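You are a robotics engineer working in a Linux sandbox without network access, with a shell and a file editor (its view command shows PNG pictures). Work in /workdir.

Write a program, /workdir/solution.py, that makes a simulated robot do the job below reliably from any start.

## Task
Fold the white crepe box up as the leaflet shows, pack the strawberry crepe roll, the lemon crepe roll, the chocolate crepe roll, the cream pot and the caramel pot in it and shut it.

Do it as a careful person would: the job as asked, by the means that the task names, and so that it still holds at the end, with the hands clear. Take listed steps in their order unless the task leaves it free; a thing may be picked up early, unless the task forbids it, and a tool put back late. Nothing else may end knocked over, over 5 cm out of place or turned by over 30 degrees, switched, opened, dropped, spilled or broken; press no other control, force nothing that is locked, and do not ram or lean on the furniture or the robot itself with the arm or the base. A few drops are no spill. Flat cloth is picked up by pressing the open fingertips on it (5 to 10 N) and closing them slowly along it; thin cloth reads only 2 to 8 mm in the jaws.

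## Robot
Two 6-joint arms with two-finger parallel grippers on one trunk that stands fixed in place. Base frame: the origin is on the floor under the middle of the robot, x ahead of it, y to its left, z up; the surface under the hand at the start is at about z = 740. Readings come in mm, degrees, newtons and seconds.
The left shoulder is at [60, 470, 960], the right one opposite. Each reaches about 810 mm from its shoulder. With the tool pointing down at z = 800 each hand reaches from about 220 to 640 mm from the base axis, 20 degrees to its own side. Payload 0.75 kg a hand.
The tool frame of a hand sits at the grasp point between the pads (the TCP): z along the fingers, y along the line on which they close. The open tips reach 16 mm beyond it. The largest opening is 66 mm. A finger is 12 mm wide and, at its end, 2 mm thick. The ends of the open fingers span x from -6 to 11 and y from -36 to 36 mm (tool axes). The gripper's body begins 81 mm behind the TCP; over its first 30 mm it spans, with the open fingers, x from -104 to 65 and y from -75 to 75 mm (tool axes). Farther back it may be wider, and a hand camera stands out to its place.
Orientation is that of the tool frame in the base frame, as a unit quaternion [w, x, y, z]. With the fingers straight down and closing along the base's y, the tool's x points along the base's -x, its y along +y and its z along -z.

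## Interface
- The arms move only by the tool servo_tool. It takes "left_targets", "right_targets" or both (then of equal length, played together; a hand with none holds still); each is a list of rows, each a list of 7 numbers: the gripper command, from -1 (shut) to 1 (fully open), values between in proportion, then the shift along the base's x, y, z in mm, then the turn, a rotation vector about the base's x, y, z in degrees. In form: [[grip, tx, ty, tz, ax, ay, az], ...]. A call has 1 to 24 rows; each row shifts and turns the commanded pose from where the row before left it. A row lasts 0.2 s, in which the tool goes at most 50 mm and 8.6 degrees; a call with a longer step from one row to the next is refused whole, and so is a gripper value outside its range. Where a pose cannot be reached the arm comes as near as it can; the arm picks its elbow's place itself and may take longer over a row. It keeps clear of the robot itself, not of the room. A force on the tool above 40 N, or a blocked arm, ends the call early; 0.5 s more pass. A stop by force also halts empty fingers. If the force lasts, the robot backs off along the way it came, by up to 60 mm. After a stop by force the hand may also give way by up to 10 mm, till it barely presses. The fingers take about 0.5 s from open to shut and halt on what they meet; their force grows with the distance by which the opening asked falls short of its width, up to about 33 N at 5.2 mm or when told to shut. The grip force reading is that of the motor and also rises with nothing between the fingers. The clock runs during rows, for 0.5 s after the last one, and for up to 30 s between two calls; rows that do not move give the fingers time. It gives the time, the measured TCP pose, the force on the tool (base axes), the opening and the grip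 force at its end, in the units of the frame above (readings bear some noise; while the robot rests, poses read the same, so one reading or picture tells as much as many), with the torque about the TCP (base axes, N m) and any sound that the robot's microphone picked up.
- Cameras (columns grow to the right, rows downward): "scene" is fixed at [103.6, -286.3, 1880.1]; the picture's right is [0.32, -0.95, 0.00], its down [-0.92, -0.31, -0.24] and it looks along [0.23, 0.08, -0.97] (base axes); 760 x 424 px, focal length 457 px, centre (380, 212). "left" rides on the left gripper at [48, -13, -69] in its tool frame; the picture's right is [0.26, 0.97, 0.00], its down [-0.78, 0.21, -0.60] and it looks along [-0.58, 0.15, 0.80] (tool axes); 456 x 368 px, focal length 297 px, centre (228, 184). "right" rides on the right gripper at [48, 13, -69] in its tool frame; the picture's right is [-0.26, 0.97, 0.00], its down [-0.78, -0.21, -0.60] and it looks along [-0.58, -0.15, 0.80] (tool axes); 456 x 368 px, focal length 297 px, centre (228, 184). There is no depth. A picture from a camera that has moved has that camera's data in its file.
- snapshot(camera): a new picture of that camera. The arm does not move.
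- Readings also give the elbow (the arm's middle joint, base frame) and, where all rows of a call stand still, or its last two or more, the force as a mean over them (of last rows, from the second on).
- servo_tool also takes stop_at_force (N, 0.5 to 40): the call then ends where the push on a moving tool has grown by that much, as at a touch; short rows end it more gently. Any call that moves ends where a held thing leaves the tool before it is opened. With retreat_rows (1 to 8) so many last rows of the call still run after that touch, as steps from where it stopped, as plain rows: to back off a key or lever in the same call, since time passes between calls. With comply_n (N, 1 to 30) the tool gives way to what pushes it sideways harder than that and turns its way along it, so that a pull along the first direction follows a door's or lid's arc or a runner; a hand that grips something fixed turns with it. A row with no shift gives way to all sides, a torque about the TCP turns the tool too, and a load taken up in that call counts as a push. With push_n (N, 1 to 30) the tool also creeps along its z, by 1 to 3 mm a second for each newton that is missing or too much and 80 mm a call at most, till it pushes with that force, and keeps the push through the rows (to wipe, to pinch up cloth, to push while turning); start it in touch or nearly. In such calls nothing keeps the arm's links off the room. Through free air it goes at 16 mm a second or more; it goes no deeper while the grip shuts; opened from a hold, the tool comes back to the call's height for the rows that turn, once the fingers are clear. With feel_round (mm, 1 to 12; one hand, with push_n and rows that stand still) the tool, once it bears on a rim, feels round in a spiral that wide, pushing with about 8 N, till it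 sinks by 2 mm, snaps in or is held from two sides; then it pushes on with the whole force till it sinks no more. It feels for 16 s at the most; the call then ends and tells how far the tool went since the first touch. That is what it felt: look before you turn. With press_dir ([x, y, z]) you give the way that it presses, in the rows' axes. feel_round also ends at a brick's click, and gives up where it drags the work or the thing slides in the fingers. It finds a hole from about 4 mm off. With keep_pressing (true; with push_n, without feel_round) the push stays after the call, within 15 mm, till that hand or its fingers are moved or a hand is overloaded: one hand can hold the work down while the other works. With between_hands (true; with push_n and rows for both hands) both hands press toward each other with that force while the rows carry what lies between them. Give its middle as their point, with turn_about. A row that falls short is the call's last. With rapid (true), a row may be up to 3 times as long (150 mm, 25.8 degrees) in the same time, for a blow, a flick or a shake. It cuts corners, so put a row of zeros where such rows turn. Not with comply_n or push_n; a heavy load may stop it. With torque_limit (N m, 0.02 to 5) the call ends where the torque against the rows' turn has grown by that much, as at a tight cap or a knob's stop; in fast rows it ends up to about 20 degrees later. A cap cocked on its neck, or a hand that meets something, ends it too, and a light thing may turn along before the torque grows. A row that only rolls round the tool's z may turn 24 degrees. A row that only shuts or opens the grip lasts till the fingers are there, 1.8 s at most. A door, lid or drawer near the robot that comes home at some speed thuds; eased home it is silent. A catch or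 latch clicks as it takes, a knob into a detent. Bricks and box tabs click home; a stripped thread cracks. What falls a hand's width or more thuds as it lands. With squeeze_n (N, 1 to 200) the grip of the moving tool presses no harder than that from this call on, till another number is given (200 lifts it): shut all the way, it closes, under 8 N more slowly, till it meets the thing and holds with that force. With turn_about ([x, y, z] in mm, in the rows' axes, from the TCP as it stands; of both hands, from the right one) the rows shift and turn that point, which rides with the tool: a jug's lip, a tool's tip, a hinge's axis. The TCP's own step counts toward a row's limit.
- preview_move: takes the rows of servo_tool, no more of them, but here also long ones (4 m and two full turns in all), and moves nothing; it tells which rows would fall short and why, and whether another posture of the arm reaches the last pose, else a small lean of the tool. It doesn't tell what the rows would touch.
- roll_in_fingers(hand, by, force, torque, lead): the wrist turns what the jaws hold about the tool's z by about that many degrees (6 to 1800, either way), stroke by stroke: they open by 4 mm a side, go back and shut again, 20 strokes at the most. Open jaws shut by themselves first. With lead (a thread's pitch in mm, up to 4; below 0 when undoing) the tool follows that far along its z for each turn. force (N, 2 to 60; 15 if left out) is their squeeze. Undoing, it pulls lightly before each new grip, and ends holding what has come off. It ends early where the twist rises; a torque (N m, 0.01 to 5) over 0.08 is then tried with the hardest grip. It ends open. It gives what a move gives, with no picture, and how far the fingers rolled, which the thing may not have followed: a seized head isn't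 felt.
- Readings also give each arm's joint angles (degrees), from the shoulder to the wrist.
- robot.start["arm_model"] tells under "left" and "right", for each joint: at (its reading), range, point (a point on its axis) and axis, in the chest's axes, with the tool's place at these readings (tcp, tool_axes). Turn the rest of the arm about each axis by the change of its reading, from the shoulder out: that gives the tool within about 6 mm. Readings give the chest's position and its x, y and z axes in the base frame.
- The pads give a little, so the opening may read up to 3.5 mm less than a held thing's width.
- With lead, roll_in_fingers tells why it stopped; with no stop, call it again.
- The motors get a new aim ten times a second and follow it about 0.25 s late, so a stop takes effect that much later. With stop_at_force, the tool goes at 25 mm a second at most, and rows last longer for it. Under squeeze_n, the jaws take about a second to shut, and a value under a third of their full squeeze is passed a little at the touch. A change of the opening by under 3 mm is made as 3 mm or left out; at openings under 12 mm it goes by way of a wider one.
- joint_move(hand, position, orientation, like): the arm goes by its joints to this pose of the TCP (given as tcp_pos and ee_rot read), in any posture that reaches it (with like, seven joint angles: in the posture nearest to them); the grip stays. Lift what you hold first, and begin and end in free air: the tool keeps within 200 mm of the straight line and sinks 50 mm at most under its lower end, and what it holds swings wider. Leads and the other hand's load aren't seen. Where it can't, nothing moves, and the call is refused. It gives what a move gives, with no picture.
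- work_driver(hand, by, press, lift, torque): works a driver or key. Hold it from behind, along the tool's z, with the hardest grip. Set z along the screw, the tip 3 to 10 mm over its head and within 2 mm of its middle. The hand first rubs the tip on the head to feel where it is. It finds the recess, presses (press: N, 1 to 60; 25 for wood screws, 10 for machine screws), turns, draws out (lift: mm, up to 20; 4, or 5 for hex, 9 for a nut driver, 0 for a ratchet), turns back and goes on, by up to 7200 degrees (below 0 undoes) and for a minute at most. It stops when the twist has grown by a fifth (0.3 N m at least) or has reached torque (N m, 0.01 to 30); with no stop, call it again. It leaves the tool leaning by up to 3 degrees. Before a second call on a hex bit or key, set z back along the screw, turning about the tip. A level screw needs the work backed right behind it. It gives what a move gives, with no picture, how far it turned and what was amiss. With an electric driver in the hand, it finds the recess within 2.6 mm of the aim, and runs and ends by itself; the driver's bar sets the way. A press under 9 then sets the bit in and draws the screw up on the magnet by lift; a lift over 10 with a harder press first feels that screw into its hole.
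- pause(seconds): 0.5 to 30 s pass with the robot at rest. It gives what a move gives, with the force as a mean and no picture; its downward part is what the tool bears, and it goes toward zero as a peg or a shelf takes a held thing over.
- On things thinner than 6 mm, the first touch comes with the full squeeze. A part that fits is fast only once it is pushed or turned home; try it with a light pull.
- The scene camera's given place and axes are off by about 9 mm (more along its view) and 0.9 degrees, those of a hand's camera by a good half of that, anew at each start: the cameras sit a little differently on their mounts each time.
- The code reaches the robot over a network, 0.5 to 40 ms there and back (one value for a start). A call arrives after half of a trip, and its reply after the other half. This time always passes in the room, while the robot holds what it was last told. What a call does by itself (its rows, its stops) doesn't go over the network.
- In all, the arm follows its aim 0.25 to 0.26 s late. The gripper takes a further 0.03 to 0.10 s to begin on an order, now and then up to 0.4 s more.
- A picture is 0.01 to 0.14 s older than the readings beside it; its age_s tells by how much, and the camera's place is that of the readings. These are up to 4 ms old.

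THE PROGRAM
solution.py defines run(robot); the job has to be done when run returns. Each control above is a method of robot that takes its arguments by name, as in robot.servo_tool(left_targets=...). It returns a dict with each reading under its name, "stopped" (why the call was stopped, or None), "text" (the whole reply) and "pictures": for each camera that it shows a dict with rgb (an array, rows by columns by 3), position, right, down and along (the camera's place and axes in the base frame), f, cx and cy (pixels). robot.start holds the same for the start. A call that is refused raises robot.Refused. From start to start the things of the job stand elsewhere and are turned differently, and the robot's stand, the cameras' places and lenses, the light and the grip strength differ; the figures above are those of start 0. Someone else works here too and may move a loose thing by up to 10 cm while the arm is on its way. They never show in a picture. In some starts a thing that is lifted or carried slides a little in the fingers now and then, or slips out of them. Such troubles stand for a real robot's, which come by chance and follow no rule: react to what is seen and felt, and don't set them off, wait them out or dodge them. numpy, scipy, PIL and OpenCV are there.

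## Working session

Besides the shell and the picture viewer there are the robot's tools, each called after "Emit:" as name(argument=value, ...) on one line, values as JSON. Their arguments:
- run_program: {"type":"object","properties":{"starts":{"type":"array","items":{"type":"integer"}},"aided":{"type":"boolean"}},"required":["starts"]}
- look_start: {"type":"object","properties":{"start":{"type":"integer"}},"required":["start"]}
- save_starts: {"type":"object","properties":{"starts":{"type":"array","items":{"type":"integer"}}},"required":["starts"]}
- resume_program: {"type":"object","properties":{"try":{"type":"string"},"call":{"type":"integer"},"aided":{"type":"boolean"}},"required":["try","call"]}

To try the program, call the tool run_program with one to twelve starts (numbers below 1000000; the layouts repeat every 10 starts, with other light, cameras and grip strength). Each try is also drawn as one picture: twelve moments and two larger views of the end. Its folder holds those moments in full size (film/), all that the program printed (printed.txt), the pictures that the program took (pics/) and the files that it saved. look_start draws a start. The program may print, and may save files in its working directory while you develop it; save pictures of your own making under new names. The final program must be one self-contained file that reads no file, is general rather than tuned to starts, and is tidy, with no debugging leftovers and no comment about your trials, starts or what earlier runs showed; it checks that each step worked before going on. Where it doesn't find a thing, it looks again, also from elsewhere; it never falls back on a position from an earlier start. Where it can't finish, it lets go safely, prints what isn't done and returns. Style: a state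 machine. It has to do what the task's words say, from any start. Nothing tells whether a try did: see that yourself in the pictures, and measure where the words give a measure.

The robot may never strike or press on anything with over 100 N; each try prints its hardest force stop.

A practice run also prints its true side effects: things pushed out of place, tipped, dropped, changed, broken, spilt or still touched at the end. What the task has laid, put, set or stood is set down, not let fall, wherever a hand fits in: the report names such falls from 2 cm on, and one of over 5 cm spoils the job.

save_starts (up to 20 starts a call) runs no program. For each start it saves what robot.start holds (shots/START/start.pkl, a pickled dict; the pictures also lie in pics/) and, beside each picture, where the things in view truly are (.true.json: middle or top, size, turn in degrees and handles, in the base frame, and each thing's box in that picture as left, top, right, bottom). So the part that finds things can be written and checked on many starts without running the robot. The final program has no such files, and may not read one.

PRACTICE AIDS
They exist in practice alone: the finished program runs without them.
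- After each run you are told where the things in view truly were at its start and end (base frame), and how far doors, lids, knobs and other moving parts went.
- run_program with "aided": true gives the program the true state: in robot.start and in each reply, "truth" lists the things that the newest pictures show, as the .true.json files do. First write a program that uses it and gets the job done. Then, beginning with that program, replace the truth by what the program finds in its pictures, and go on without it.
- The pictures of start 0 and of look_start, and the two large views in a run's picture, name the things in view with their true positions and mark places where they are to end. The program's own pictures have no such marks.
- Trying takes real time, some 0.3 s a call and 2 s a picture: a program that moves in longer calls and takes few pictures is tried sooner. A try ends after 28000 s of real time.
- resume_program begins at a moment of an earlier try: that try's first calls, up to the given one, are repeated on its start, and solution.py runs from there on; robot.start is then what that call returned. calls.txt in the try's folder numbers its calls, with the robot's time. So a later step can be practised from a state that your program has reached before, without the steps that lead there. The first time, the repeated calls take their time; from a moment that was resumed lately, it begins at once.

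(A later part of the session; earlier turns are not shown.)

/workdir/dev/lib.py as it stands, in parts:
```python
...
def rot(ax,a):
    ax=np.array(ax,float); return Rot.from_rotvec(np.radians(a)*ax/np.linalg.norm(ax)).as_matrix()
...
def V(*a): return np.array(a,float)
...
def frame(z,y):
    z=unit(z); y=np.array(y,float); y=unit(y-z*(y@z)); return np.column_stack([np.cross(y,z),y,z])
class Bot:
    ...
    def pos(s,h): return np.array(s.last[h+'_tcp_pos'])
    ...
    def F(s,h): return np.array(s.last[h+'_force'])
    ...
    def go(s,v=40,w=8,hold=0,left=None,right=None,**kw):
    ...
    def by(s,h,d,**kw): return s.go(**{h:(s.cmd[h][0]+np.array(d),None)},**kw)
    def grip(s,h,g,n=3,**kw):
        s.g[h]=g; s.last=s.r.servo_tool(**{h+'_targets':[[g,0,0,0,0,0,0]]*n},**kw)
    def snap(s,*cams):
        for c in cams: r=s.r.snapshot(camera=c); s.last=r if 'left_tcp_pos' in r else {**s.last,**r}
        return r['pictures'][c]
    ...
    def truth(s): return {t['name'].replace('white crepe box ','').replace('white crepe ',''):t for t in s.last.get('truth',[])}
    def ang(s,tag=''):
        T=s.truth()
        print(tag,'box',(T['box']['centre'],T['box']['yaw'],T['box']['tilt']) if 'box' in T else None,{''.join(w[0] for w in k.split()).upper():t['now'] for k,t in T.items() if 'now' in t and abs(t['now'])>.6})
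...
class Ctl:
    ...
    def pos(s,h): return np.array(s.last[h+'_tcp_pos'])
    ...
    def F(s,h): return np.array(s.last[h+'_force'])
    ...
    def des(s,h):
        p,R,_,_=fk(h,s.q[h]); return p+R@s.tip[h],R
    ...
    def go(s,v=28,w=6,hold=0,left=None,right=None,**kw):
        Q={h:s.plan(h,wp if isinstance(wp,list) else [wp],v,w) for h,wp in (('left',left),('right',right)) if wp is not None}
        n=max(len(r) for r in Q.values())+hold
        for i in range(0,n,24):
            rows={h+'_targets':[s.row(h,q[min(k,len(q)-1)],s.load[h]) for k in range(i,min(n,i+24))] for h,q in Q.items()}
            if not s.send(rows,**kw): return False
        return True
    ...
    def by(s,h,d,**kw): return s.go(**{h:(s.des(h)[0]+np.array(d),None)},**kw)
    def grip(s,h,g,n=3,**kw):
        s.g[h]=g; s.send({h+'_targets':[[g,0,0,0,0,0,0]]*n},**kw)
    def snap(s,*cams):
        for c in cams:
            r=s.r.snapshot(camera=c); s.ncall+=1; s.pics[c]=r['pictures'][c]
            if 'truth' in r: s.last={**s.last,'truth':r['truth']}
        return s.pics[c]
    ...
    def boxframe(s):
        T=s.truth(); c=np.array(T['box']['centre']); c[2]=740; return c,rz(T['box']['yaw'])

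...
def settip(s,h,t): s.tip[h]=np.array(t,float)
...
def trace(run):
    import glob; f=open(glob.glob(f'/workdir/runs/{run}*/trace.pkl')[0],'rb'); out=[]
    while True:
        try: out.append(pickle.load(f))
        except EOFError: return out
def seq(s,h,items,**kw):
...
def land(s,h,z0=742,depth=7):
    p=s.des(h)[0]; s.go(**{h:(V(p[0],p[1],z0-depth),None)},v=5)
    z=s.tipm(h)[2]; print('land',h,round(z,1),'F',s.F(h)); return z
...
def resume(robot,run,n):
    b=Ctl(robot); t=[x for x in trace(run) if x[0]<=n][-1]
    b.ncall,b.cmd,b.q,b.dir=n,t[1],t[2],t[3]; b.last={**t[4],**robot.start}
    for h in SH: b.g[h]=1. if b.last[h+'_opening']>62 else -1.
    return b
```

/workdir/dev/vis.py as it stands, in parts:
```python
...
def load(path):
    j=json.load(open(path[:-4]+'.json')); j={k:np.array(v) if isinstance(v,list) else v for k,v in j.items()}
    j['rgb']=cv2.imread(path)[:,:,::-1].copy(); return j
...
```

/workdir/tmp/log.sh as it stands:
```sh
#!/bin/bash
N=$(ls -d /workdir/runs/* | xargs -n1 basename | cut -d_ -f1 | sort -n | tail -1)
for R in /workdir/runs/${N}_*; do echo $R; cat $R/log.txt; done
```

Emit:
resume_program(try="029_start3", call=14, aided=true)

```text
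start 3: the program ran to its end; ended at 34 s after 10 calls; force stops 0; side effects: none; picture: runs/030_start3/film.png
truly, at the start (base frame, mm): white crepe box middle [446.0, 94.0, 741.0], turned -174.0 degrees; strawberry crepe roll middle [510.0, 460.0, 750.0], turned 2.0 degrees; white crepe box inside top [446.0, 93.0, 743.0], turned -174.0 degrees; lemon crepe roll middle [376.0, 347.0, 750.0], turned 18.0 degrees; chocolate crepe roll middle [641.0, -338.0, 750.0], turned 161.0 degrees; cream pot middle [482.0, -394.0, 750.0], turned 10.0 degrees; caramel pot middle [545.0, -498.0, 750.0], turned -169.0 degrees; white crepe box right side middle [319.0, 81.0, 741.0], turned to 0.0 degrees (shut 90.0, open 0.0); white crepe box right back ear middle [332.0, -51.0, 741.0], turned to 0.0 degrees (shut 90.0, open 0.0); white crepe box right lid wing middle [356.0, -181.0, 741.0], turned to 0.0 degrees (shut 90.0, open 0.0); white crepe box right front ear middle [305.0, 213.0, 741.0], turned to -0.0 degrees (shut 90.0, open 0.0); white crepe box back wall middle [460.0, -38.0, 741.0], turned to -0.0 degrees (shut 90.0, open 0.0); white crepe box front wall middle [433.0, 227.0, 741.0], turned to -0.0 degrees (shut 90.0, open 0.0); white crepe box lid middle [473.0, -166.0, 741.0], turned to 0.0 degrees (shut 90.0, open 0.0); white crepe box wall top middle [430.0, 257.0, 741.0], turned to -0.0 degrees (shut 90.0, open 0.0); white crepe box inner wall middle [427.0, 286.0, 741.0], turned to 0.0 degrees (shut 90.0, open 0.0)
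truly, at the end (base frame, mm): white crepe box middle [470.0, 120.0, 742.0], turned -175.0 degrees; strawberry crepe roll middle [510.0, 460.0, 750.0], turned 2.0 degrees; white crepe box inside top [470.0, 118.0, 743.0], turned -175.0 degrees; lemon crepe roll middle [376.0, 350.0, 751.0], turned 17.0 degrees; chocolate crepe roll middle [641.0, -338.0, 750.0], turned 161.0 degrees; cream pot middle [482.0, -394.0, 750.0], turned 10.0 degrees; caramel pot middle [545.0, -498.0, 750.0], turned -169.0 degrees; white crepe box right front ear middle [330.0, 240.0, 742.0], turned to 0.0 degrees (shut 90.0, open 0.0); white crepe box right side middle [343.0, 108.0, 742.0], turned to 0.5 degrees (shut 90.0, open 0.0); white crepe box front wall middle [458.0, 252.0, 742.0], turned to 0.1 degrees (shut 90.0, open 0.0); white crepe box wall top middle [455.0, 282.0, 742.0], turned to -0.0 degrees (shut 90.0, open 0.0); white crepe box inner wall middle [452.0, 311.0, 742.0], turned to -0.0 degrees (shut 90.0, open 0.0); white crepe box right back ear middle [355.0, -24.0, 742.0], turned to 0.2 degrees (shut 90.0, open 0.0); white crepe box back wall middle [483.0, -13.0, 742.0], turned to -0.0 degrees (shut 90.0, open 0.0); white crepe box left front ear middle [585.0, 264.0, 742.0], turned to 0.0 degrees (shut 90.0, open 0.0); white crepe box left side middle [598.0, 132.0, 742.0], turned to 0.0 degrees (shut 90.0, open 0.0)
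truly, parts that move: white crepe box right side turns from 90 (shut) to 0 (open) degrees: 0 at the start, 0 to 5.7 on the way, 0.5 at the end; white crepe box right back ear turns from 90 (shut) to 0 (open) degrees: 0 at the start, 0 to 0.2 on the way, 0.2 at the end; white crepe box right lid wing turns from 90 (shut) to 0 (open) degrees: 0 at the start, 0 to 0 on the way, 0 at the end; white crepe box right front ear turns from 90 (shut) to 0 (open) degrees: -0 at the start, -0 to -0 on the way, 0 at the end; white crepe box back wall turns from 90 (shut) to 0 (open) degrees: -0 at the start, -0 to -0 on the way, -0 at the end; white crepe box front wall turns from 90 (shut) to 0 (open) degrees: -0 at the start, -0 to 0.1 on the way, 0.1 at the end; white crepe box lid turns from 90 (shut) to 0 (open) degrees: 0 at the start, 0 to 0 on the way, 0 at the end; white crepe box wall top turns from 90 (shut) to 0 (open) degrees: -0 at the start, -0 to -0 on the way, -0 at the end
```

```bash
cd /workdir; tmp/log.sh | cut -c1-200
```

```text
/workdir/runs/030_start3
22.8 3.3 52.5 8.1 [313.58 177.34 742.89] [367.82 182.65 742.91] [0.32 0.06 0.59] [-9.  10.1 25.7]
24.6 3.3 52.5 8.2 [313.68 177.24 742.89] [367.92 182.55 742.91] [0.32 0.06 0.59] [-9.7  9.2 25.4]
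26.3 3.3 52.5 8.1 [313.85 177.11 742.93] [368.09 182.42 742.87] [0.24 0.14 0.59] [-8.9  8.3 26.9]
28.1 3.3 52.5 8.3 [313.95 177.01 742.93] [368.19 182.32 742.87] [0.24 0.14 0.59] [-9.   7.7 25.7]
28.9 3.7 52.5 8.5 [313.87 177.06 743.19] [368.11 182.37 742.81] [0.06 0.45 0.59] [-9.6  9.4 25. ]
29.6 4.2 52.5 8.0 [313.93 177.06 743.52] [368.17 182.37 742.68] [0.04 0.94 0.59] [-8.7  8.2 23.1]
30.4 4.7 52.5 8.1 [313.88 177.13 744.1 ] [368.1  182.43 742.71] [-0.07  1.5   0.59] [-8.3  8.4 23.8]
31.1 5.2 52.5 8.1 [313.97 177.24 744.39] [368.19 182.55 742.63] [-0.    1.91  0.59] [-8.1  7.6 23.4]
31.9 5.7 52.5 7.9 [314.08 177.2  744.95] [368.28 182.44 742.48] [-0.28  2.63  0.51] [-7.8  7.3 26.1]
!! 24 ['stopped in row 1 (left hand): the held thing left the tool; the commanded pose is now the measured one']
34.1 0.5 27.5 0.6 [333.69 180.5  744.11] [375.47 184.23 742.14] [-0.69  2.69  0.11] [ 0.4 -0.4  1.2]
```

```bash
cd /workdir; cat > solution.py <<'E'
import sys; sys.path.insert(0,'/workdir/dev')
from lib import *
@experiment
def run(robot):
    b=resume(robot,'029_start3',11); h='left'; b.settip(h,(0,34,16))
    op=lambda:b.last[h+'_opening']
    for N,H,P,Hy in [(30,0,14,0),(12,8,14,0),(12,-8,14,0),(12,0,14,8),(12,0,6,0),(6,0,6,0),(12,-5,12,5)]:
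        a0=-3.5; X=98
        c,B=b.boxframe(); W=lambda *p:c+B@V(*p)
        o=B[:,0]; ax=np.cross(o,[0,0,1]); R0=frame([0,0,-1],-o)
        Rr=lambda a:rot(ax,a+a0)@R0
        def mv(a1,a2,w1,w2,g=None,n=None,hold=0,**kw):
            n=n or int(max(1,abs(a2-a1)/4,abs(w2-w1)/5)); it=[]
            for t in list(np.arange(1,n+1)/n)+[1]*hold:
                R=Rr(a1+(a2-a1)*t); w=w1+(w2-w1)*t; it.append((p-R@V(0,w/2+1,16),R,w/33-1 if g is None else g))
            return b.seq(h,it,**kw)
        b.g[h]=1
        b.go(left=[(W(X-3,-70,14),Rr(0)),(W(X,-70,9),Rr(0)),(W(X,-70,0),Rr(0))],v=5); p=b.des(h)[0]
        b.load[h]=V(0,0,-P)
        mv(0,0,66,154-X,g=-1,n=4,hold=3,squeeze_n=min(N,14)); o0=op(); b.load[h]=V(0,Hy,-P)-o*H; best=0; ok=True
        for a in np.arange(0,15,1.5):
            ok=mv(a,a+1.5,op(),op(),g=-1,squeeze_n=N) and op()>45; th=b.truth()['right side']['now']; best=max(best,th)
            if not ok: break
            last=(th,op(),b.last[h+'_grasp_force'],b.F(h))
        print((N,H,P,Hy),'op',o0,'last',last,'held' if ok else 'slipped')
        b.load[h]=V(0,0,0)
        if ok: mv(a+1.5,0,op(),op(),g=-1)
        b.settip(h,(0,op()/2+1,16)); b.by(h,[0,0,12]); b.grip(h,1); b.settip(h,(0,34,16)); c,B=b.boxframe(); b.go(left=[(W(140,-20,14),Rr(12)),(W(140,-20,-3),None),(W(140,-20,-3)+V(478,123,740)-c,None),(W(140,-20,16)+V(478,123,740)-c,None)],v=10); b.ang()
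E
```

```text
(no output)
```

Emit:
resume_program(try="029_start3", call=11, aided=true)

```text
start 3: the program ran to its end; ended at 27 s after 10 calls; force stops 1, the hardest at 40 N; side effects: none; picture: runs/031_start3/film.png
truly, at the start (base frame, mm): white crepe box middle [446.0, 94.0, 741.0], turned -174.0 degrees; strawberry crepe roll middle [510.0, 460.0, 750.0], turned 2.0 degrees; white crepe box inside top [446.0, 93.0, 743.0], turned -174.0 degrees; lemon crepe roll middle [376.0, 347.0, 750.0], turned 18.0 degrees; chocolate crepe roll middle [641.0, -338.0, 750.0], turned 161.0 degrees; cream pot middle [482.0, -394.0, 750.0], turned 10.0 degrees; caramel pot middle [545.0, -498.0, 750.0], turned -169.0 degrees; white crepe box right side middle [319.0, 81.0, 741.0], turned to 0.0 degrees (shut 90.0, open 0.0); white crepe box right back ear middle [332.0, -51.0, 741.0], turned to 0.0 degrees (shut 90.0, open 0.0); white crepe box right lid wing middle [356.0, -181.0, 741.0], turned to 0.0 degrees (shut 90.0, open 0.0); white crepe box right front ear middle [305.0, 213.0, 741.0], turned to -0.0 degrees (shut 90.0, open 0.0); white crepe box back wall middle [460.0, -38.0, 741.0], turned to -0.0 degrees (shut 90.0, open 0.0); white crepe box front wall middle [433.0, 227.0, 741.0], turned to -0.0 degrees (shut 90.0, open 0.0); white crepe box lid middle [473.0, -166.0, 741.0], turned to 0.0 degrees (shut 90.0, open 0.0); white crepe box wall top middle [430.0, 257.0, 741.0], turned to -0.0 degrees (shut 90.0, open 0.0); white crepe box inner wall middle [427.0, 286.0, 741.0], turned to 0.0 degrees (shut 90.0, open 0.0)
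truly, at the end (base frame, mm): white crepe box middle [478.0, 122.0, 742.0], turned -173.0 degrees; strawberry crepe roll middle [510.0, 460.0, 750.0], turned 2.0 degrees; white crepe box inside top [478.0, 120.0, 743.0], turned -173.0 degrees; lemon crepe roll middle [376.0, 350.0, 750.0], turned 17.0 degrees; chocolate crepe roll middle [641.0, -338.0, 750.0], turned 161.0 degrees; cream pot middle [482.0, -394.0, 750.0], turned 10.0 degrees; caramel pot middle [545.0, -498.0, 750.0], turned -169.0 degrees; white crepe box right front ear middle [335.0, 237.0, 742.0], turned to 0.1 degrees (shut 90.0, open 0.0); white crepe box right side middle [351.0, 106.0, 742.0], turned to 0.0 degrees (shut 90.0, open 0.0); white crepe box front wall middle [462.0, 254.0, 742.0], turned to 0.1 degrees (shut 90.0, open 0.0); white crepe box wall top middle [458.0, 283.0, 742.0], turned to 0.0 degrees (shut 90.0, open 0.0); white crepe box inner wall middle [455.0, 313.0, 742.0], turned to 0.0 degrees (shut 90.0, open 0.0); white crepe box right back ear middle [367.0, -26.0, 742.0], turned to 0.2 degrees (shut 90.0, open 0.0); white crepe box back wall middle [494.0, -11.0, 742.0], turned to -0.0 degrees (shut 90.0, open 0.0); white crepe box left front ear middle [589.0, 269.0, 742.0], turned to 0.0 degrees (shut 90.0, open 0.0); white crepe box left side middle [605.0, 137.0, 742.0], turned to 0.1 degrees (shut 90.0, open 0.0)
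truly, parts that move: white crepe box right side turns from 90 (shut) to 0 (open) degrees: 0 at the start, 0 to 9.6 on the way, 0 at the end; white crepe box right back ear turns from 90 (shut) to 0 (open) degrees: 0 at the start, 0 to 0.2 on the way, 0.2 at the end; white crepe box right lid wing turns from 90 (shut) to 0 (open) degrees: 0 at the start, 0 to 0 on the way, 0 at the end; white crepe box right front ear turns from 90 (shut) to 0 (open) degrees: -0 at the start, -0 to 0.1 on the way, 0.1 at the end; white crepe box back wall turns from 90 (shut) to 0 (open) degrees: -0 at the start, -0 to -0 on the way, -0 at the end; white crepe box front wall turns from 90 (shut) to 0 (open) degrees: -0 at the start, -0 to 0.1 on the way, 0.1 at the end; white crepe box lid turns from 90 (shut) to 0 (open) degrees: 0 at the start, 0 to 0 on the way, 0 at the end; white crepe box wall top turns from 90 (shut) to 0 (open) degrees: -0 at the start, -0 to -0 on the way, 0 at the end
ABORTED
```

```bash
cd /workdir; tmp/log.sh | cut -c1-200
```

```text
/workdir/runs/031_start3
!! 20 ['stops so far: 1, the hardest at 40 N', 'stopped in row 1 (left hand): the force on the tool passed its limit at 40 N (the readings are from after the stop); the commanded pose is now the measu
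, line 22, in run
    ok=mv(a,a+1.5,op(),op(),g=-1,squeeze_n=N) and op()>45; th=b.truth()['right side']['now']; best=max(best,th)
       ~~^^^^^^^^^^^^^^^^^^^^^^^^^^^^^^^^^^^^
  File "solution.py", line 16, in mv
    return b.seq(h,it,**kw)
           ~~~~~^^^^^^^^^^^
  File "/workdir/dev/lib.py", line 212, in seq
    if not s.send({h+'_targets':rows},**kw): return False
           ~~~~~~^^^^^^^^^^^^^^^^^^^^^^^^^^
  File "/workdir/dev/lib.py", line 151, in send
    if 'stop_at_force' not in kw and 'held thing' not in str(s.last['stopped']): s.snap('scene'); raise Abort()
                                                                                                  ^^^^^^^^^^^^^
lib.Abort
```

```bash
cd /workdir; python3 - <<'E'
import sys; sys.path.insert(0,'dev')
from lib import *
np.set_printoptions(precision=2)
for n,cmd,q,d,l in trace('031'):
    print(n,l['t'],l['left_tcp_pos'],l['left_opening'],l['left_grasp_force'],l['left_force'],l['left_ft_torque'],[t['now'] for t in l['truth'] if t['name'].endswith('right side')])
E
```

```text
12 18.4 [332.9, 178.2, 757.3] 65.6 0.1 [-3.8, 3.7, 16.9] [0.28, 0.28, 0.15] [0.1]
13 20.3 [337.8, 178.4, 757.6] 51.5 13.0 [-10.0, 9.7, 27.7] [0.22, -0.9, 0.12] [0.3]
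14 21.6 [338.2, 178.4, 758.3] 50.9 32.8 [-9.8, 9.6, 26.5] [0.24, -0.84, 0.06] [2.0]
15 22.3 [338.9, 178.7, 758.8] 50.9 33.8 [-12.1, 9.1, 28.0] [0.35, -0.85, 0.08] [3.7]
16 23.0 [339.3, 178.8, 759.3] 50.9 32.8 [-11.6, 10.3, 27.6] [0.29, -0.82, 0.11] [4.9]
17 23.8 [339.8, 179.1, 760.0] 50.9 32.6 [-12.1, 10.6, 27.6] [0.39, -0.88, 0.16] [6.6]
18 24.5 [340.5, 179.2, 760.5] 50.6 32.5 [-12.4, 10.1, 29.0] [0.38, -0.91, 0.17] [8.1]
19 25.3 [340.9, 179.4, 761.0] 50.6 33.0 [-12.3, 9.4, 27.1] [0.39, -0.92, 0.14] [9.6]
20 26.5 [341.6, 178.4, 762.6] 50.9 0.1 [2.2, -1.3, 0.6] [0.11, 0.14, -0.01] [0.0]
```

```bash
cd /workdir; cat > solution.py <<'E'
import sys; sys.path.insert(0,'/workdir/dev')
from lib import *
@experiment
def run(robot):
    b=Ctl(robot); h='left'; c,B=b.boxframe(); W=lambda *p:c+B@V(*p); R0=frame([0,0,-1],-B[:,0])
    op=lambda:b.last[h+'_opening']
    b.settip(h,(0,34,16))
    b.go(left=(W(-20,-70,130),R0),right=(V(330,-400,1000),None)); b.snap('left')
    b.go(left=(W(0,0,12),R0),v=20); b.land(h,743,8); b.by(h,[35,10,0],v=10); b.by(h,[0,0,35])
    for sg,name in ((1,'right side'),(-1,'left side')):
      for trial in range(2):
        c,B=b.boxframe(); o=sg*B[:,0]; ax=np.cross(o,[0,0,1]); R0=frame([0,0,-1],-B[:,0]); b.settip(h,(0,34*sg,16)); X,Y=96*sg,-70
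        if not trial: a0=0
        Rr=lambda a:rot(ax,a+a0)@R0
        def mv(a1,a2,w1,w2,g=None,n=None,hold=0,**kw):
            n=n or int(max(1,abs(a2-a1)/4,abs(w2-w1)/5)); it=[]
            for t in list(np.arange(1,n+1)/n)+[1]*hold:
                R=Rr(a1+(a2-a1)*t); w=w1+(w2-w1)*t; it.append((p-R@V(0,sg*(w/2+1),16),R,w/33-1 if g is None else g))
            return b.seq(h,it,**kw)
        if not trial:
            b.go(left=(W(X,Y,25),Rr(6))); b.snap('left'); b.go(left=(W(X,Y,12),Rr(6)),v=15); z1=b.land(h,743,6)
            b.go(left=(W(X,Y,18),Rr(-7)),v=15); b.land(h,748.5,6); z2=(b.pos(h)+b.R(h)@V(0,-34*sg,16))[2]; print('z',z1,z2)
            a0=np.degrees((z2-z1)/53)-.4
        b.go(left=[(W(X,Y,16),Rr(0)),(W(X,Y,9),Rr(0)),(W(X,Y,z1-743),Rr(0))],v=5); p=b.des(h)[0]
        b.load[h]=V(0,0,-12); N=14
        mv(0,0,66,56,g=-1,n=4,hold=3,squeeze_n=N); o0=op(); last=None
        for a in np.arange(0,16,2):
            ok=mv(a,a+2,op(),op(),g=-1,squeeze_n=N) and op()>45; th=b.truth()[name]['now']
            if not ok: break
            last=(th,op(),b.last[h+'_grasp_force'],b.F(h))
        print(name,'op',o0,'last',last,'held' if ok else 'slipped')
        b.load[h]=V(0,0,0)
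        if ok: mv(a+2,0,op(),op(),g=-1)
        b.settip(h,(0,sg*(op()/2+1),16)); b.by(h,[0,0,14]); b.grip(h,1); b.ang()
E
```

```text
(no output)
```

Emit:
run_program(starts=[0,10,20], aided=true)

```text
start 0: the program ran to its end; ended at 33 s after 28 calls; force stops 1, the hardest at 40 N; side effects: takeaway is still touched; picture: runs/032_start0/film.png
truly, at the start (base frame, mm): white crepe box middle [397.0, 154.0, 741.0], turned 178.0 degrees; strawberry crepe roll middle [451.0, 466.0, 750.0], turned -32.0 degrees; white crepe box inside top [397.0, 152.0, 743.0], turned 178.0 degrees; lemon crepe roll middle [654.0, 356.0, 750.0], turned -144.0 degrees; chocolate crepe roll middle [624.0, -430.0, 750.0], turned -144.0 degrees; cream pot middle [348.0, -395.0, 750.0], turned -99.0 degrees; caramel pot middle [328.0, -513.0, 750.0], turned -80.0 degrees; white crepe box right lid wing middle [271.0, -107.0, 741.0], turned to 0.0 degrees (shut 90.0, open 0.0); white crepe box lid middle [389.0, -107.0, 741.0], turned to 0.0 degrees (shut 90.0, open 0.0); white crepe box lid flap middle [385.0, -231.0, 741.0], turned to 0.0 degrees (shut 90.0, open 0.0); white crepe box right side middle [269.0, 158.0, 741.0], turned to 0.0 degrees (shut 90.0, open 0.0); white crepe box right front ear middle [273.0, 290.0, 741.0], turned to -0.0 degrees (shut 90.0, open 0.0); white crepe box front wall middle [401.0, 287.0, 741.0], turned to -0.0 degrees (shut 90.0, open 0.0); white crepe box right back ear middle [265.0, 25.0, 741.0], turned to 0.0 degrees (shut 90.0, open 0.0); white crepe box back wall middle [393.0, 21.0, 741.0], turned to -0.0 degrees (shut 90.0, open 0.0); white crepe box left lid wing middle [507.0, -115.0, 741.0], turned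 to 0.0 degrees (shut 90.0, open 0.0)
truly, at the end (base frame, mm): white crepe box middle [441.0, 148.0, 741.0], turned 176.0 degrees; strawberry crepe roll middle [451.0, 466.0, 750.0], turned -32.0 degrees; white crepe box inside top [441.0, 146.0, 743.0], turned 176.0 degrees; lemon crepe roll middle [654.0, 356.0, 750.0], turned -144.0 degrees; chocolate crepe roll middle [624.0, -430.0, 750.0], turned -144.0 degrees; cream pot middle [348.0, -395.0, 750.0], turned -99.0 degrees; caramel pot middle [328.0, -513.0, 750.0], turned -80.0 degrees; white crepe box right front ear middle [322.0, 289.0, 742.0], turned to 0.3 degrees (shut 90.0, open 0.0); white crepe box right side middle [313.0, 157.0, 742.0], turned to 0.8 degrees (shut 90.0, open 0.0); white crepe box front wall middle [450.0, 281.0, 742.0], turned to 0.0 degrees (shut 90.0, open 0.0); white crepe box wall top middle [452.0, 311.0, 742.0], turned to 0.0 degrees (shut 90.0, open 0.0); white crepe box inner wall middle [454.0, 340.0, 742.0], turned to 0.0 degrees (shut 90.0, open 0.0); white crepe box right back ear middle [305.0, 24.0, 742.0], turned to 0.3 degrees (shut 90.0, open 0.0); white crepe box back wall middle [432.0, 15.0, 741.0], turned to 0.0 degrees (shut 90.0, open 0.0); white crepe box left front ear middle [578.0, 272.0, 742.0], turned to 0.1 degrees (shut 90.0, open 0.0); white crepe box left side middle [569.0, 140.0, 742.0], turned to 0.1 degrees (shut 90.0, open 0.0)
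truly, parts that move: white crepe box right lid wing turns from 90 (shut) to 0 (open) degrees: 0 at the start, 0 to 0 on the way, 0 at the end; white crepe box lid turns from 90 (shut) to 0 (open) degrees: 0 at the start, 0 to 0 on the way, 0 at the end; white crepe box lid flap turns from 90 (shut) to 0 (open) degrees: 0 at the start, 0 to 0 on the way, 0 at the end; white crepe box right side turns from 90 (shut) to 0 (open) degrees: 0 at the start, -0.1 to 16.8 on the way, 0.8 at the end; white crepe box right front ear turns from 90 (shut) to 0 (open) degrees: -0 at the start, -0 to 0.3 on the way, 0.3 at the end; white crepe box front wall turns from 90 (shut) to 0 (open) degrees: -0 at the start, -0 to 0.1 on the way, 0 at the end; white crepe box right back ear turns from 90 (shut) to 0 (open) degrees: 0 at the start, 0 to 0.3 on the way, 0.3 at the end; white crepe box back wall turns from 90 (shut) to 0 (open) degrees: -0 at the start, -0 to -0 on the way, 0 at the end
ABORTED

start 10: the program ran to its end; ended at 32 s after 27 calls; force stops 1, the hardest at 40 N; side effects: takeaway is still touched; takeaway right side is still touched; picture: runs/032_start10/film.png
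truly, at the start (base frame, mm): white crepe box middle [397.0, 154.0, 741.0], turned 178.0 degrees; strawberry crepe roll middle [451.0, 466.0, 750.0], turned -32.0 degrees; white crepe box inside top [397.0, 152.0, 743.0], turned 178.0 degrees; lemon crepe roll middle [654.0, 356.0, 750.0], turned -144.0 degrees; chocolate crepe roll middle [624.0, -430.0, 750.0], turned -144.0 degrees; cream pot middle [348.0, -395.0, 750.0], turned -99.0 degrees; white crepe box front wall middle [401.0, 287.0, 741.0], turned to -0.0 degrees (shut 90.0, open 0.0); white crepe box wall top middle [402.0, 317.0, 741.0], turned to -0.0 degrees (shut 90.0, open 0.0); white crepe box left front ear middle [529.0, 282.0, 741.0], turned to -0.0 degrees (shut 90.0, open 0.0); white crepe box left side middle [525.0, 150.0, 741.0], turned to 0.0 degrees (shut 90.0, open 0.0); white crepe box lid flap middle [385.0, -231.0, 741.0], turned to 0.0 degrees (shut 90.0, open 0.0); white crepe box inner wall middle [403.0, 346.0, 741.0], turned to 0.0 degrees (shut 90.0, open 0.0); white crepe box lid middle [389.0, -107.0, 741.0], turned to 0.0 degrees (shut 90.0, open 0.0); white crepe box right front ear middle [273.0, 290.0, 741.0], turned to -0.0 degrees (shut 90.0, open 0.0); white crepe box right side middle [269.0, 158.0, 741.0], turned to 0.0 degrees (shut 90.0, open 0.0); white crepe box left lid wing middle [507.0, -115.0, 741.0], turned to 0.0 degrees (shut 90.0, open 0.0)
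truly, at the end (base frame, mm): white crepe box middle [424.0, 161.0, 741.0], turned -180.0 degrees; strawberry crepe roll middle [451.0, 466.0, 750.0], turned -32.0 degrees; white crepe box inside top [424.0, 160.0, 743.0], turned -180.0 degrees; lemon crepe roll middle [654.0, 356.0, 750.0], turned -144.0 degrees; chocolate crepe roll middle [624.0, -430.0, 750.0], turned -144.0 degrees; cream pot middle [348.0, -395.0, 750.0], turned -99.0 degrees; caramel pot middle [328.0, -513.0, 750.0], turned -80.0 degrees; white crepe box right front ear middle [296.0, 294.0, 742.0], turned to 0.1 degrees (shut 90.0, open 0.0); white crepe box right side middle [296.0, 161.0, 742.0], turned to 0.2 degrees (shut 90.0, open 0.0); white crepe box front wall middle [424.0, 295.0, 742.0], turned to 0.1 degrees (shut 90.0, open 0.0); white crepe box wall top middle [424.0, 325.0, 742.0], turned to -0.0 degrees (shut 90.0, open 0.0); white crepe box inner wall middle [424.0, 354.0, 742.0], turned to -0.0 degrees (shut 90.0, open 0.0); white crepe box right back ear middle [296.0, 29.0, 742.0], turned to 0.4 degrees (shut 90.0, open 0.0); white crepe box back wall middle [424.0, 28.0, 742.0], turned to 0.0 degrees (shut 90.0, open 0.0); white crepe box left front ear middle [552.0, 294.0, 742.0], turned to 0.1 degrees (shut 90.0, open 0.0); white crepe box left side middle [552.0, 161.0, 742.0], turned to 0.1 degrees (shut 90.0, open 0.0)
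truly, parts that move: white crepe box front wall turns from 90 (shut) to 0 (open) degrees: -0 at the start, -0 to 0.1 on the way, 0.1 at the end; white crepe box wall top turns from 90 (shut) to 0 (open) degrees: -0 at the start, -0 to -0 on the way, -0 at the end; white crepe box left front ear turns from 90 (shut) to 0 (open) degrees: -0 at the start, -0 to 0.1 on the way, 0.1 at the end; white crepe box left side turns from 90 (shut) to 0 (open) degrees: 0 at the start, 0 to 0.1 on the way, 0.1 at the end; white crepe box lid flap turns from 90 (shut) to 0 (open) degrees: 0 at the start, 0 to 0 on the way, -0 at the end; white crepe box inner wall turns from 90 (shut) to 0 (open) degrees: 0 at the start, 0 to 0 on the way, -0 at the end; white crepe box lid turns from 90 (shut) to 0 (open) degrees: 0 at the start, 0 to 0 on the way, -0 at the end; white crepe box right front ear turns from 90 (shut) to 0 (open) degrees: -0 at the start, -0 to 0.1 on the way, 0.1 at the end
ABORTED

start 20: the program ran to its end; ended at 32 s after 28 calls; force stops 1, the hardest at 40 N; side effects: takeaway is still touched; picture: runs/032_start20/film.png
truly, at the start (base frame, mm): white crepe box middle [397.0, 154.0, 741.0], turned 178.0 degrees; strawberry crepe roll middle [451.0, 466.0, 750.0], turned -32.0 degrees; white crepe box inside top [397.0, 152.0, 743.0], turned 178.0 degrees; lemon crepe roll middle [654.0, 356.0, 750.0], turned -144.0 degrees; chocolate crepe roll middle [624.0, -430.0, 750.0], turned -144.0 degrees; cream pot middle [348.0, -395.0, 750.0], turned -99.0 degrees; caramel pot middle [328.0, -513.0, 750.0], turned -80.0 degrees; white crepe box right lid wing middle [271.0, -107.0, 741.0], turned to 0.0 degrees (shut 90.0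, open 0.0); white crepe box lid middle [389.0, -107.0, 741.0], turned to 0.0 degrees (shut 90.0, open 0.0); white crepe box lid flap middle [385.0, -231.0, 741.0], turned to 0.0 degrees (shut 90.0, open 0.0); white crepe box right side middle [269.0, 158.0, 741.0], turned to 0.0 degrees (shut 90.0, open 0.0); white crepe box back wall middle [393.0, 21.0, 741.0], turned to -0.0 degrees (shut 90.0, open 0.0); white crepe box right back ear middle [265.0, 25.0, 741.0], turned to 0.0 degrees (shut 90.0, open 0.0); white crepe box left lid wing middle [507.0, -115.0, 741.0], turned to 0.0 degrees (shut 90.0, open 0.0); white crepe box right front ear middle [273.0, 290.0, 741.0], turned to -0.0 degrees (shut 90.0, open 0.0); white crepe box front wall middle [401.0, 287.0, 741.0], turned to -0.0 degrees (shut 90.0, open 0.0)
truly, at the end (base frame, mm): white crepe box middle [433.0, 154.0, 741.0], turned 178.0 degrees; strawberry crepe roll middle [451.0, 466.0, 750.0], turned -32.0 degrees; white crepe box inside top [433.0, 152.0, 743.0], turned 178.0 degrees; lemon crepe roll middle [654.0, 356.0, 750.0], turned -144.0 degrees; chocolate crepe roll middle [624.0, -430.0, 750.0], turned -144.0 degrees; cream pot middle [348.0, -395.0, 750.0], turned -99.0 degrees; caramel pot middle [328.0, -513.0, 750.0], turned -80.0 degrees; white crepe box right front ear middle [310.0, 291.0, 743.0], turned to 0.7 degrees (shut 90.0, open 0.0); white crepe box right side middle [305.0, 158.0, 742.0], turned to 1.9 degrees (shut 90.0, open 0.0); white crepe box front wall middle [438.0, 287.0, 742.0], turned to 0.1 degrees (shut 90.0, open 0.0); white crepe box wall top middle [439.0, 317.0, 742.0], turned to -0.0 degrees (shut 90.0, open 0.0); white crepe box inner wall middle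 [440.0, 346.0, 742.0], turned to -0.0 degrees (shut 90.0, open 0.0); white crepe box right back ear middle [300.0, 26.0, 743.0], turned to 0.2 degrees (shut 90.0, open 0.0); white crepe box back wall middle [428.0, 21.0, 742.0], turned to 0.0 degrees (shut 90.0, open 0.0); white crepe box left front ear middle [565.0, 281.0, 742.0], turned to 0.1 degrees (shut 90.0, open 0.0); white crepe box left side middle [561.0, 149.0, 742.0], turned to 0.1 degrees (shut 90.0, open 0.0)
truly, parts that move: white crepe box right lid wing turns from 90 (shut) to 0 (open) degrees: 0 at the start, 0 to 0 on the way, 0 at the end; white crepe box lid turns from 90 (shut) to 0 (open) degrees: 0 at the start, 0 to 0 on the way, 0 at the end; white crepe box lid flap turns from 90 (shut) to 0 (open) degrees: 0 at the start, 0 to 0 on the way, 0 at the end; white crepe box right side turns from 90 (shut) to 0 (open) degrees: 0 at the start, 0 to 17.9 on the way, 1.9 at the end; white crepe box back wall turns from 90 (shut) to 0 (open) degrees: -0 at the start, -0 to -0 on the way, 0 at the end; white crepe box right back ear turns from 90 (shut) to 0 (open) degrees: 0 at the start, 0 to 0.3 on the way, 0.2 at the end; white crepe box left lid wing turns from 90 (shut) to 0 (open) degrees: 0 at the start, 0 to 0 on the way, 0 at the end; white crepe box right front ear turns from 90 (shut) to 0 (open) degrees: -0 at the start, -0 to 0.7 on the way, 0.7 at the end
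ABORTED
```

```bash
cd /workdir; tmp/log.sh | grep -v land| cut -c1-200
```

```text
/workdir/runs/032_start0
z 742.546665306955 739.5309741149182
right side op 52.8 last (16.8, 52.0, 12.1, array([-10.4,   8.2,  25.8])) held
 box ([441.0, 150.0, 741.0], 176.0, 0) {'RS': 0.7}
!! 27 ['stops so far: 1, the hardest at 40 N', 'stopped in row 4 (left hand): the force on the tool passed its limit at 40 N (the readings are from after the stop); the commanded pose is now the measu
(robot)
         ~^^^^^^^
  File "solution.py", line 26, in run
    mv(0,0,66,56,g=-1,n=4,hold=3,squeeze_n=N); o0=op(); last=None
    ~~^^^^^^^^^^^^^^^^^^^^^^^^^^^^^^^^^^^^^^^
  File "solution.py", line 19, in mv
    return b.seq(h,it,**kw)
           ~~~~~^^^^^^^^^^^
  File "/workdir/dev/lib.py", line 212, in seq
    if not s.send({h+'_targets':rows},**kw): return False
           ~~~~~~^^^^^^^^^^^^^^^^^^^^^^^^^^
  File "/workdir/dev/lib.py", line 151, in send
    if 'stop_at_force' not in kw and 'held thing' not in str(s.last['stopped']): s.snap('scene'); raise Abort()
                                                                                                  ^^^^^^^^^^^^^
lib.Abort

/workdir/runs/032_start10
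z 742.6914726132504 739.5109453612145
right side op 56.6 last (14.9, 55.7, 12.9, array([-6.8,  4.5, 17.4])) slipped
 box ([421.0, 162.0, 741.0], 179.0, 0) {}
!! 26 ['stops so far: 1, the hardest at 40 N', 'stopped in row 6 (left hand): the force on the tool passed its limit at 40 N (the readings are from after the stop); the commanded pose is now the measu
(robot)
         ~^^^^^^^
  File "solution.py", line 26, in run
    mv(0,0,66,56,g=-1,n=4,hold=3,squeeze_n=N); o0=op(); last=None
    ~~^^^^^^^^^^^^^^^^^^^^^^^^^^^^^^^^^^^^^^^
  File "solution.py", line 19, in mv
    return b.seq(h,it,**kw)
           ~~~~~^^^^^^^^^^^
  File "/workdir/dev/lib.py", line 212, in seq
    if not s.send({h+'_targets':rows},**kw): return False
           ~~~~~~^^^^^^^^^^^^^^^^^^^^^^^^^^
  File "/workdir/dev/lib.py", line 151, in send
    if 'stop_at_force' not in kw and 'held thing' not in str(s.last['stopped']): s.snap('scene'); raise Abort()
                                                                                                  ^^^^^^^^^^^^^
lib.Abort

/workdir/runs/032_start20
z 742.555322299878 739.5439826765388
right side op 56.1 last (17.9, 55.4, 11.7, array([-9.7,  7.5, 24.1])) held
 box ([434.0, 154.0, 741.0], 177.0, 0) {'RFE': 0.7, 'RS': 1.8}
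!! 27 ['stops so far: 1, the hardest at 40 N', 'stopped in row 4 (left hand): the force on the tool passed its limit at 40 N (the readings are from after the stop); the commanded pose is now the measu
(robot)
         ~^^^^^^^
  File "solution.py", line 26, in run
    mv(0,0,66,56,g=-1,n=4,hold=3,squeeze_n=N); o0=op(); last=None
    ~~^^^^^^^^^^^^^^^^^^^^^^^^^^^^^^^^^^^^^^^
  File "solution.py", line 19, in mv
    return b.seq(h,it,**kw)
           ~~~~~^^^^^^^^^^^
  File "/workdir/dev/lib.py", line 212, in seq
    if not s.send({h+'_targets':rows},**kw): return False
           ~~~~~~^^^^^^^^^^^^^^^^^^^^^^^^^^
  File "/workdir/dev/lib.py", line 151, in send
    if 'stop_at_force' not in kw and 'held thing' not in str(s.last['stopped']): s.snap('scene'); raise Abort()
                                                                                                  ^^^^^^^^^^^^^
lib.Abort
```

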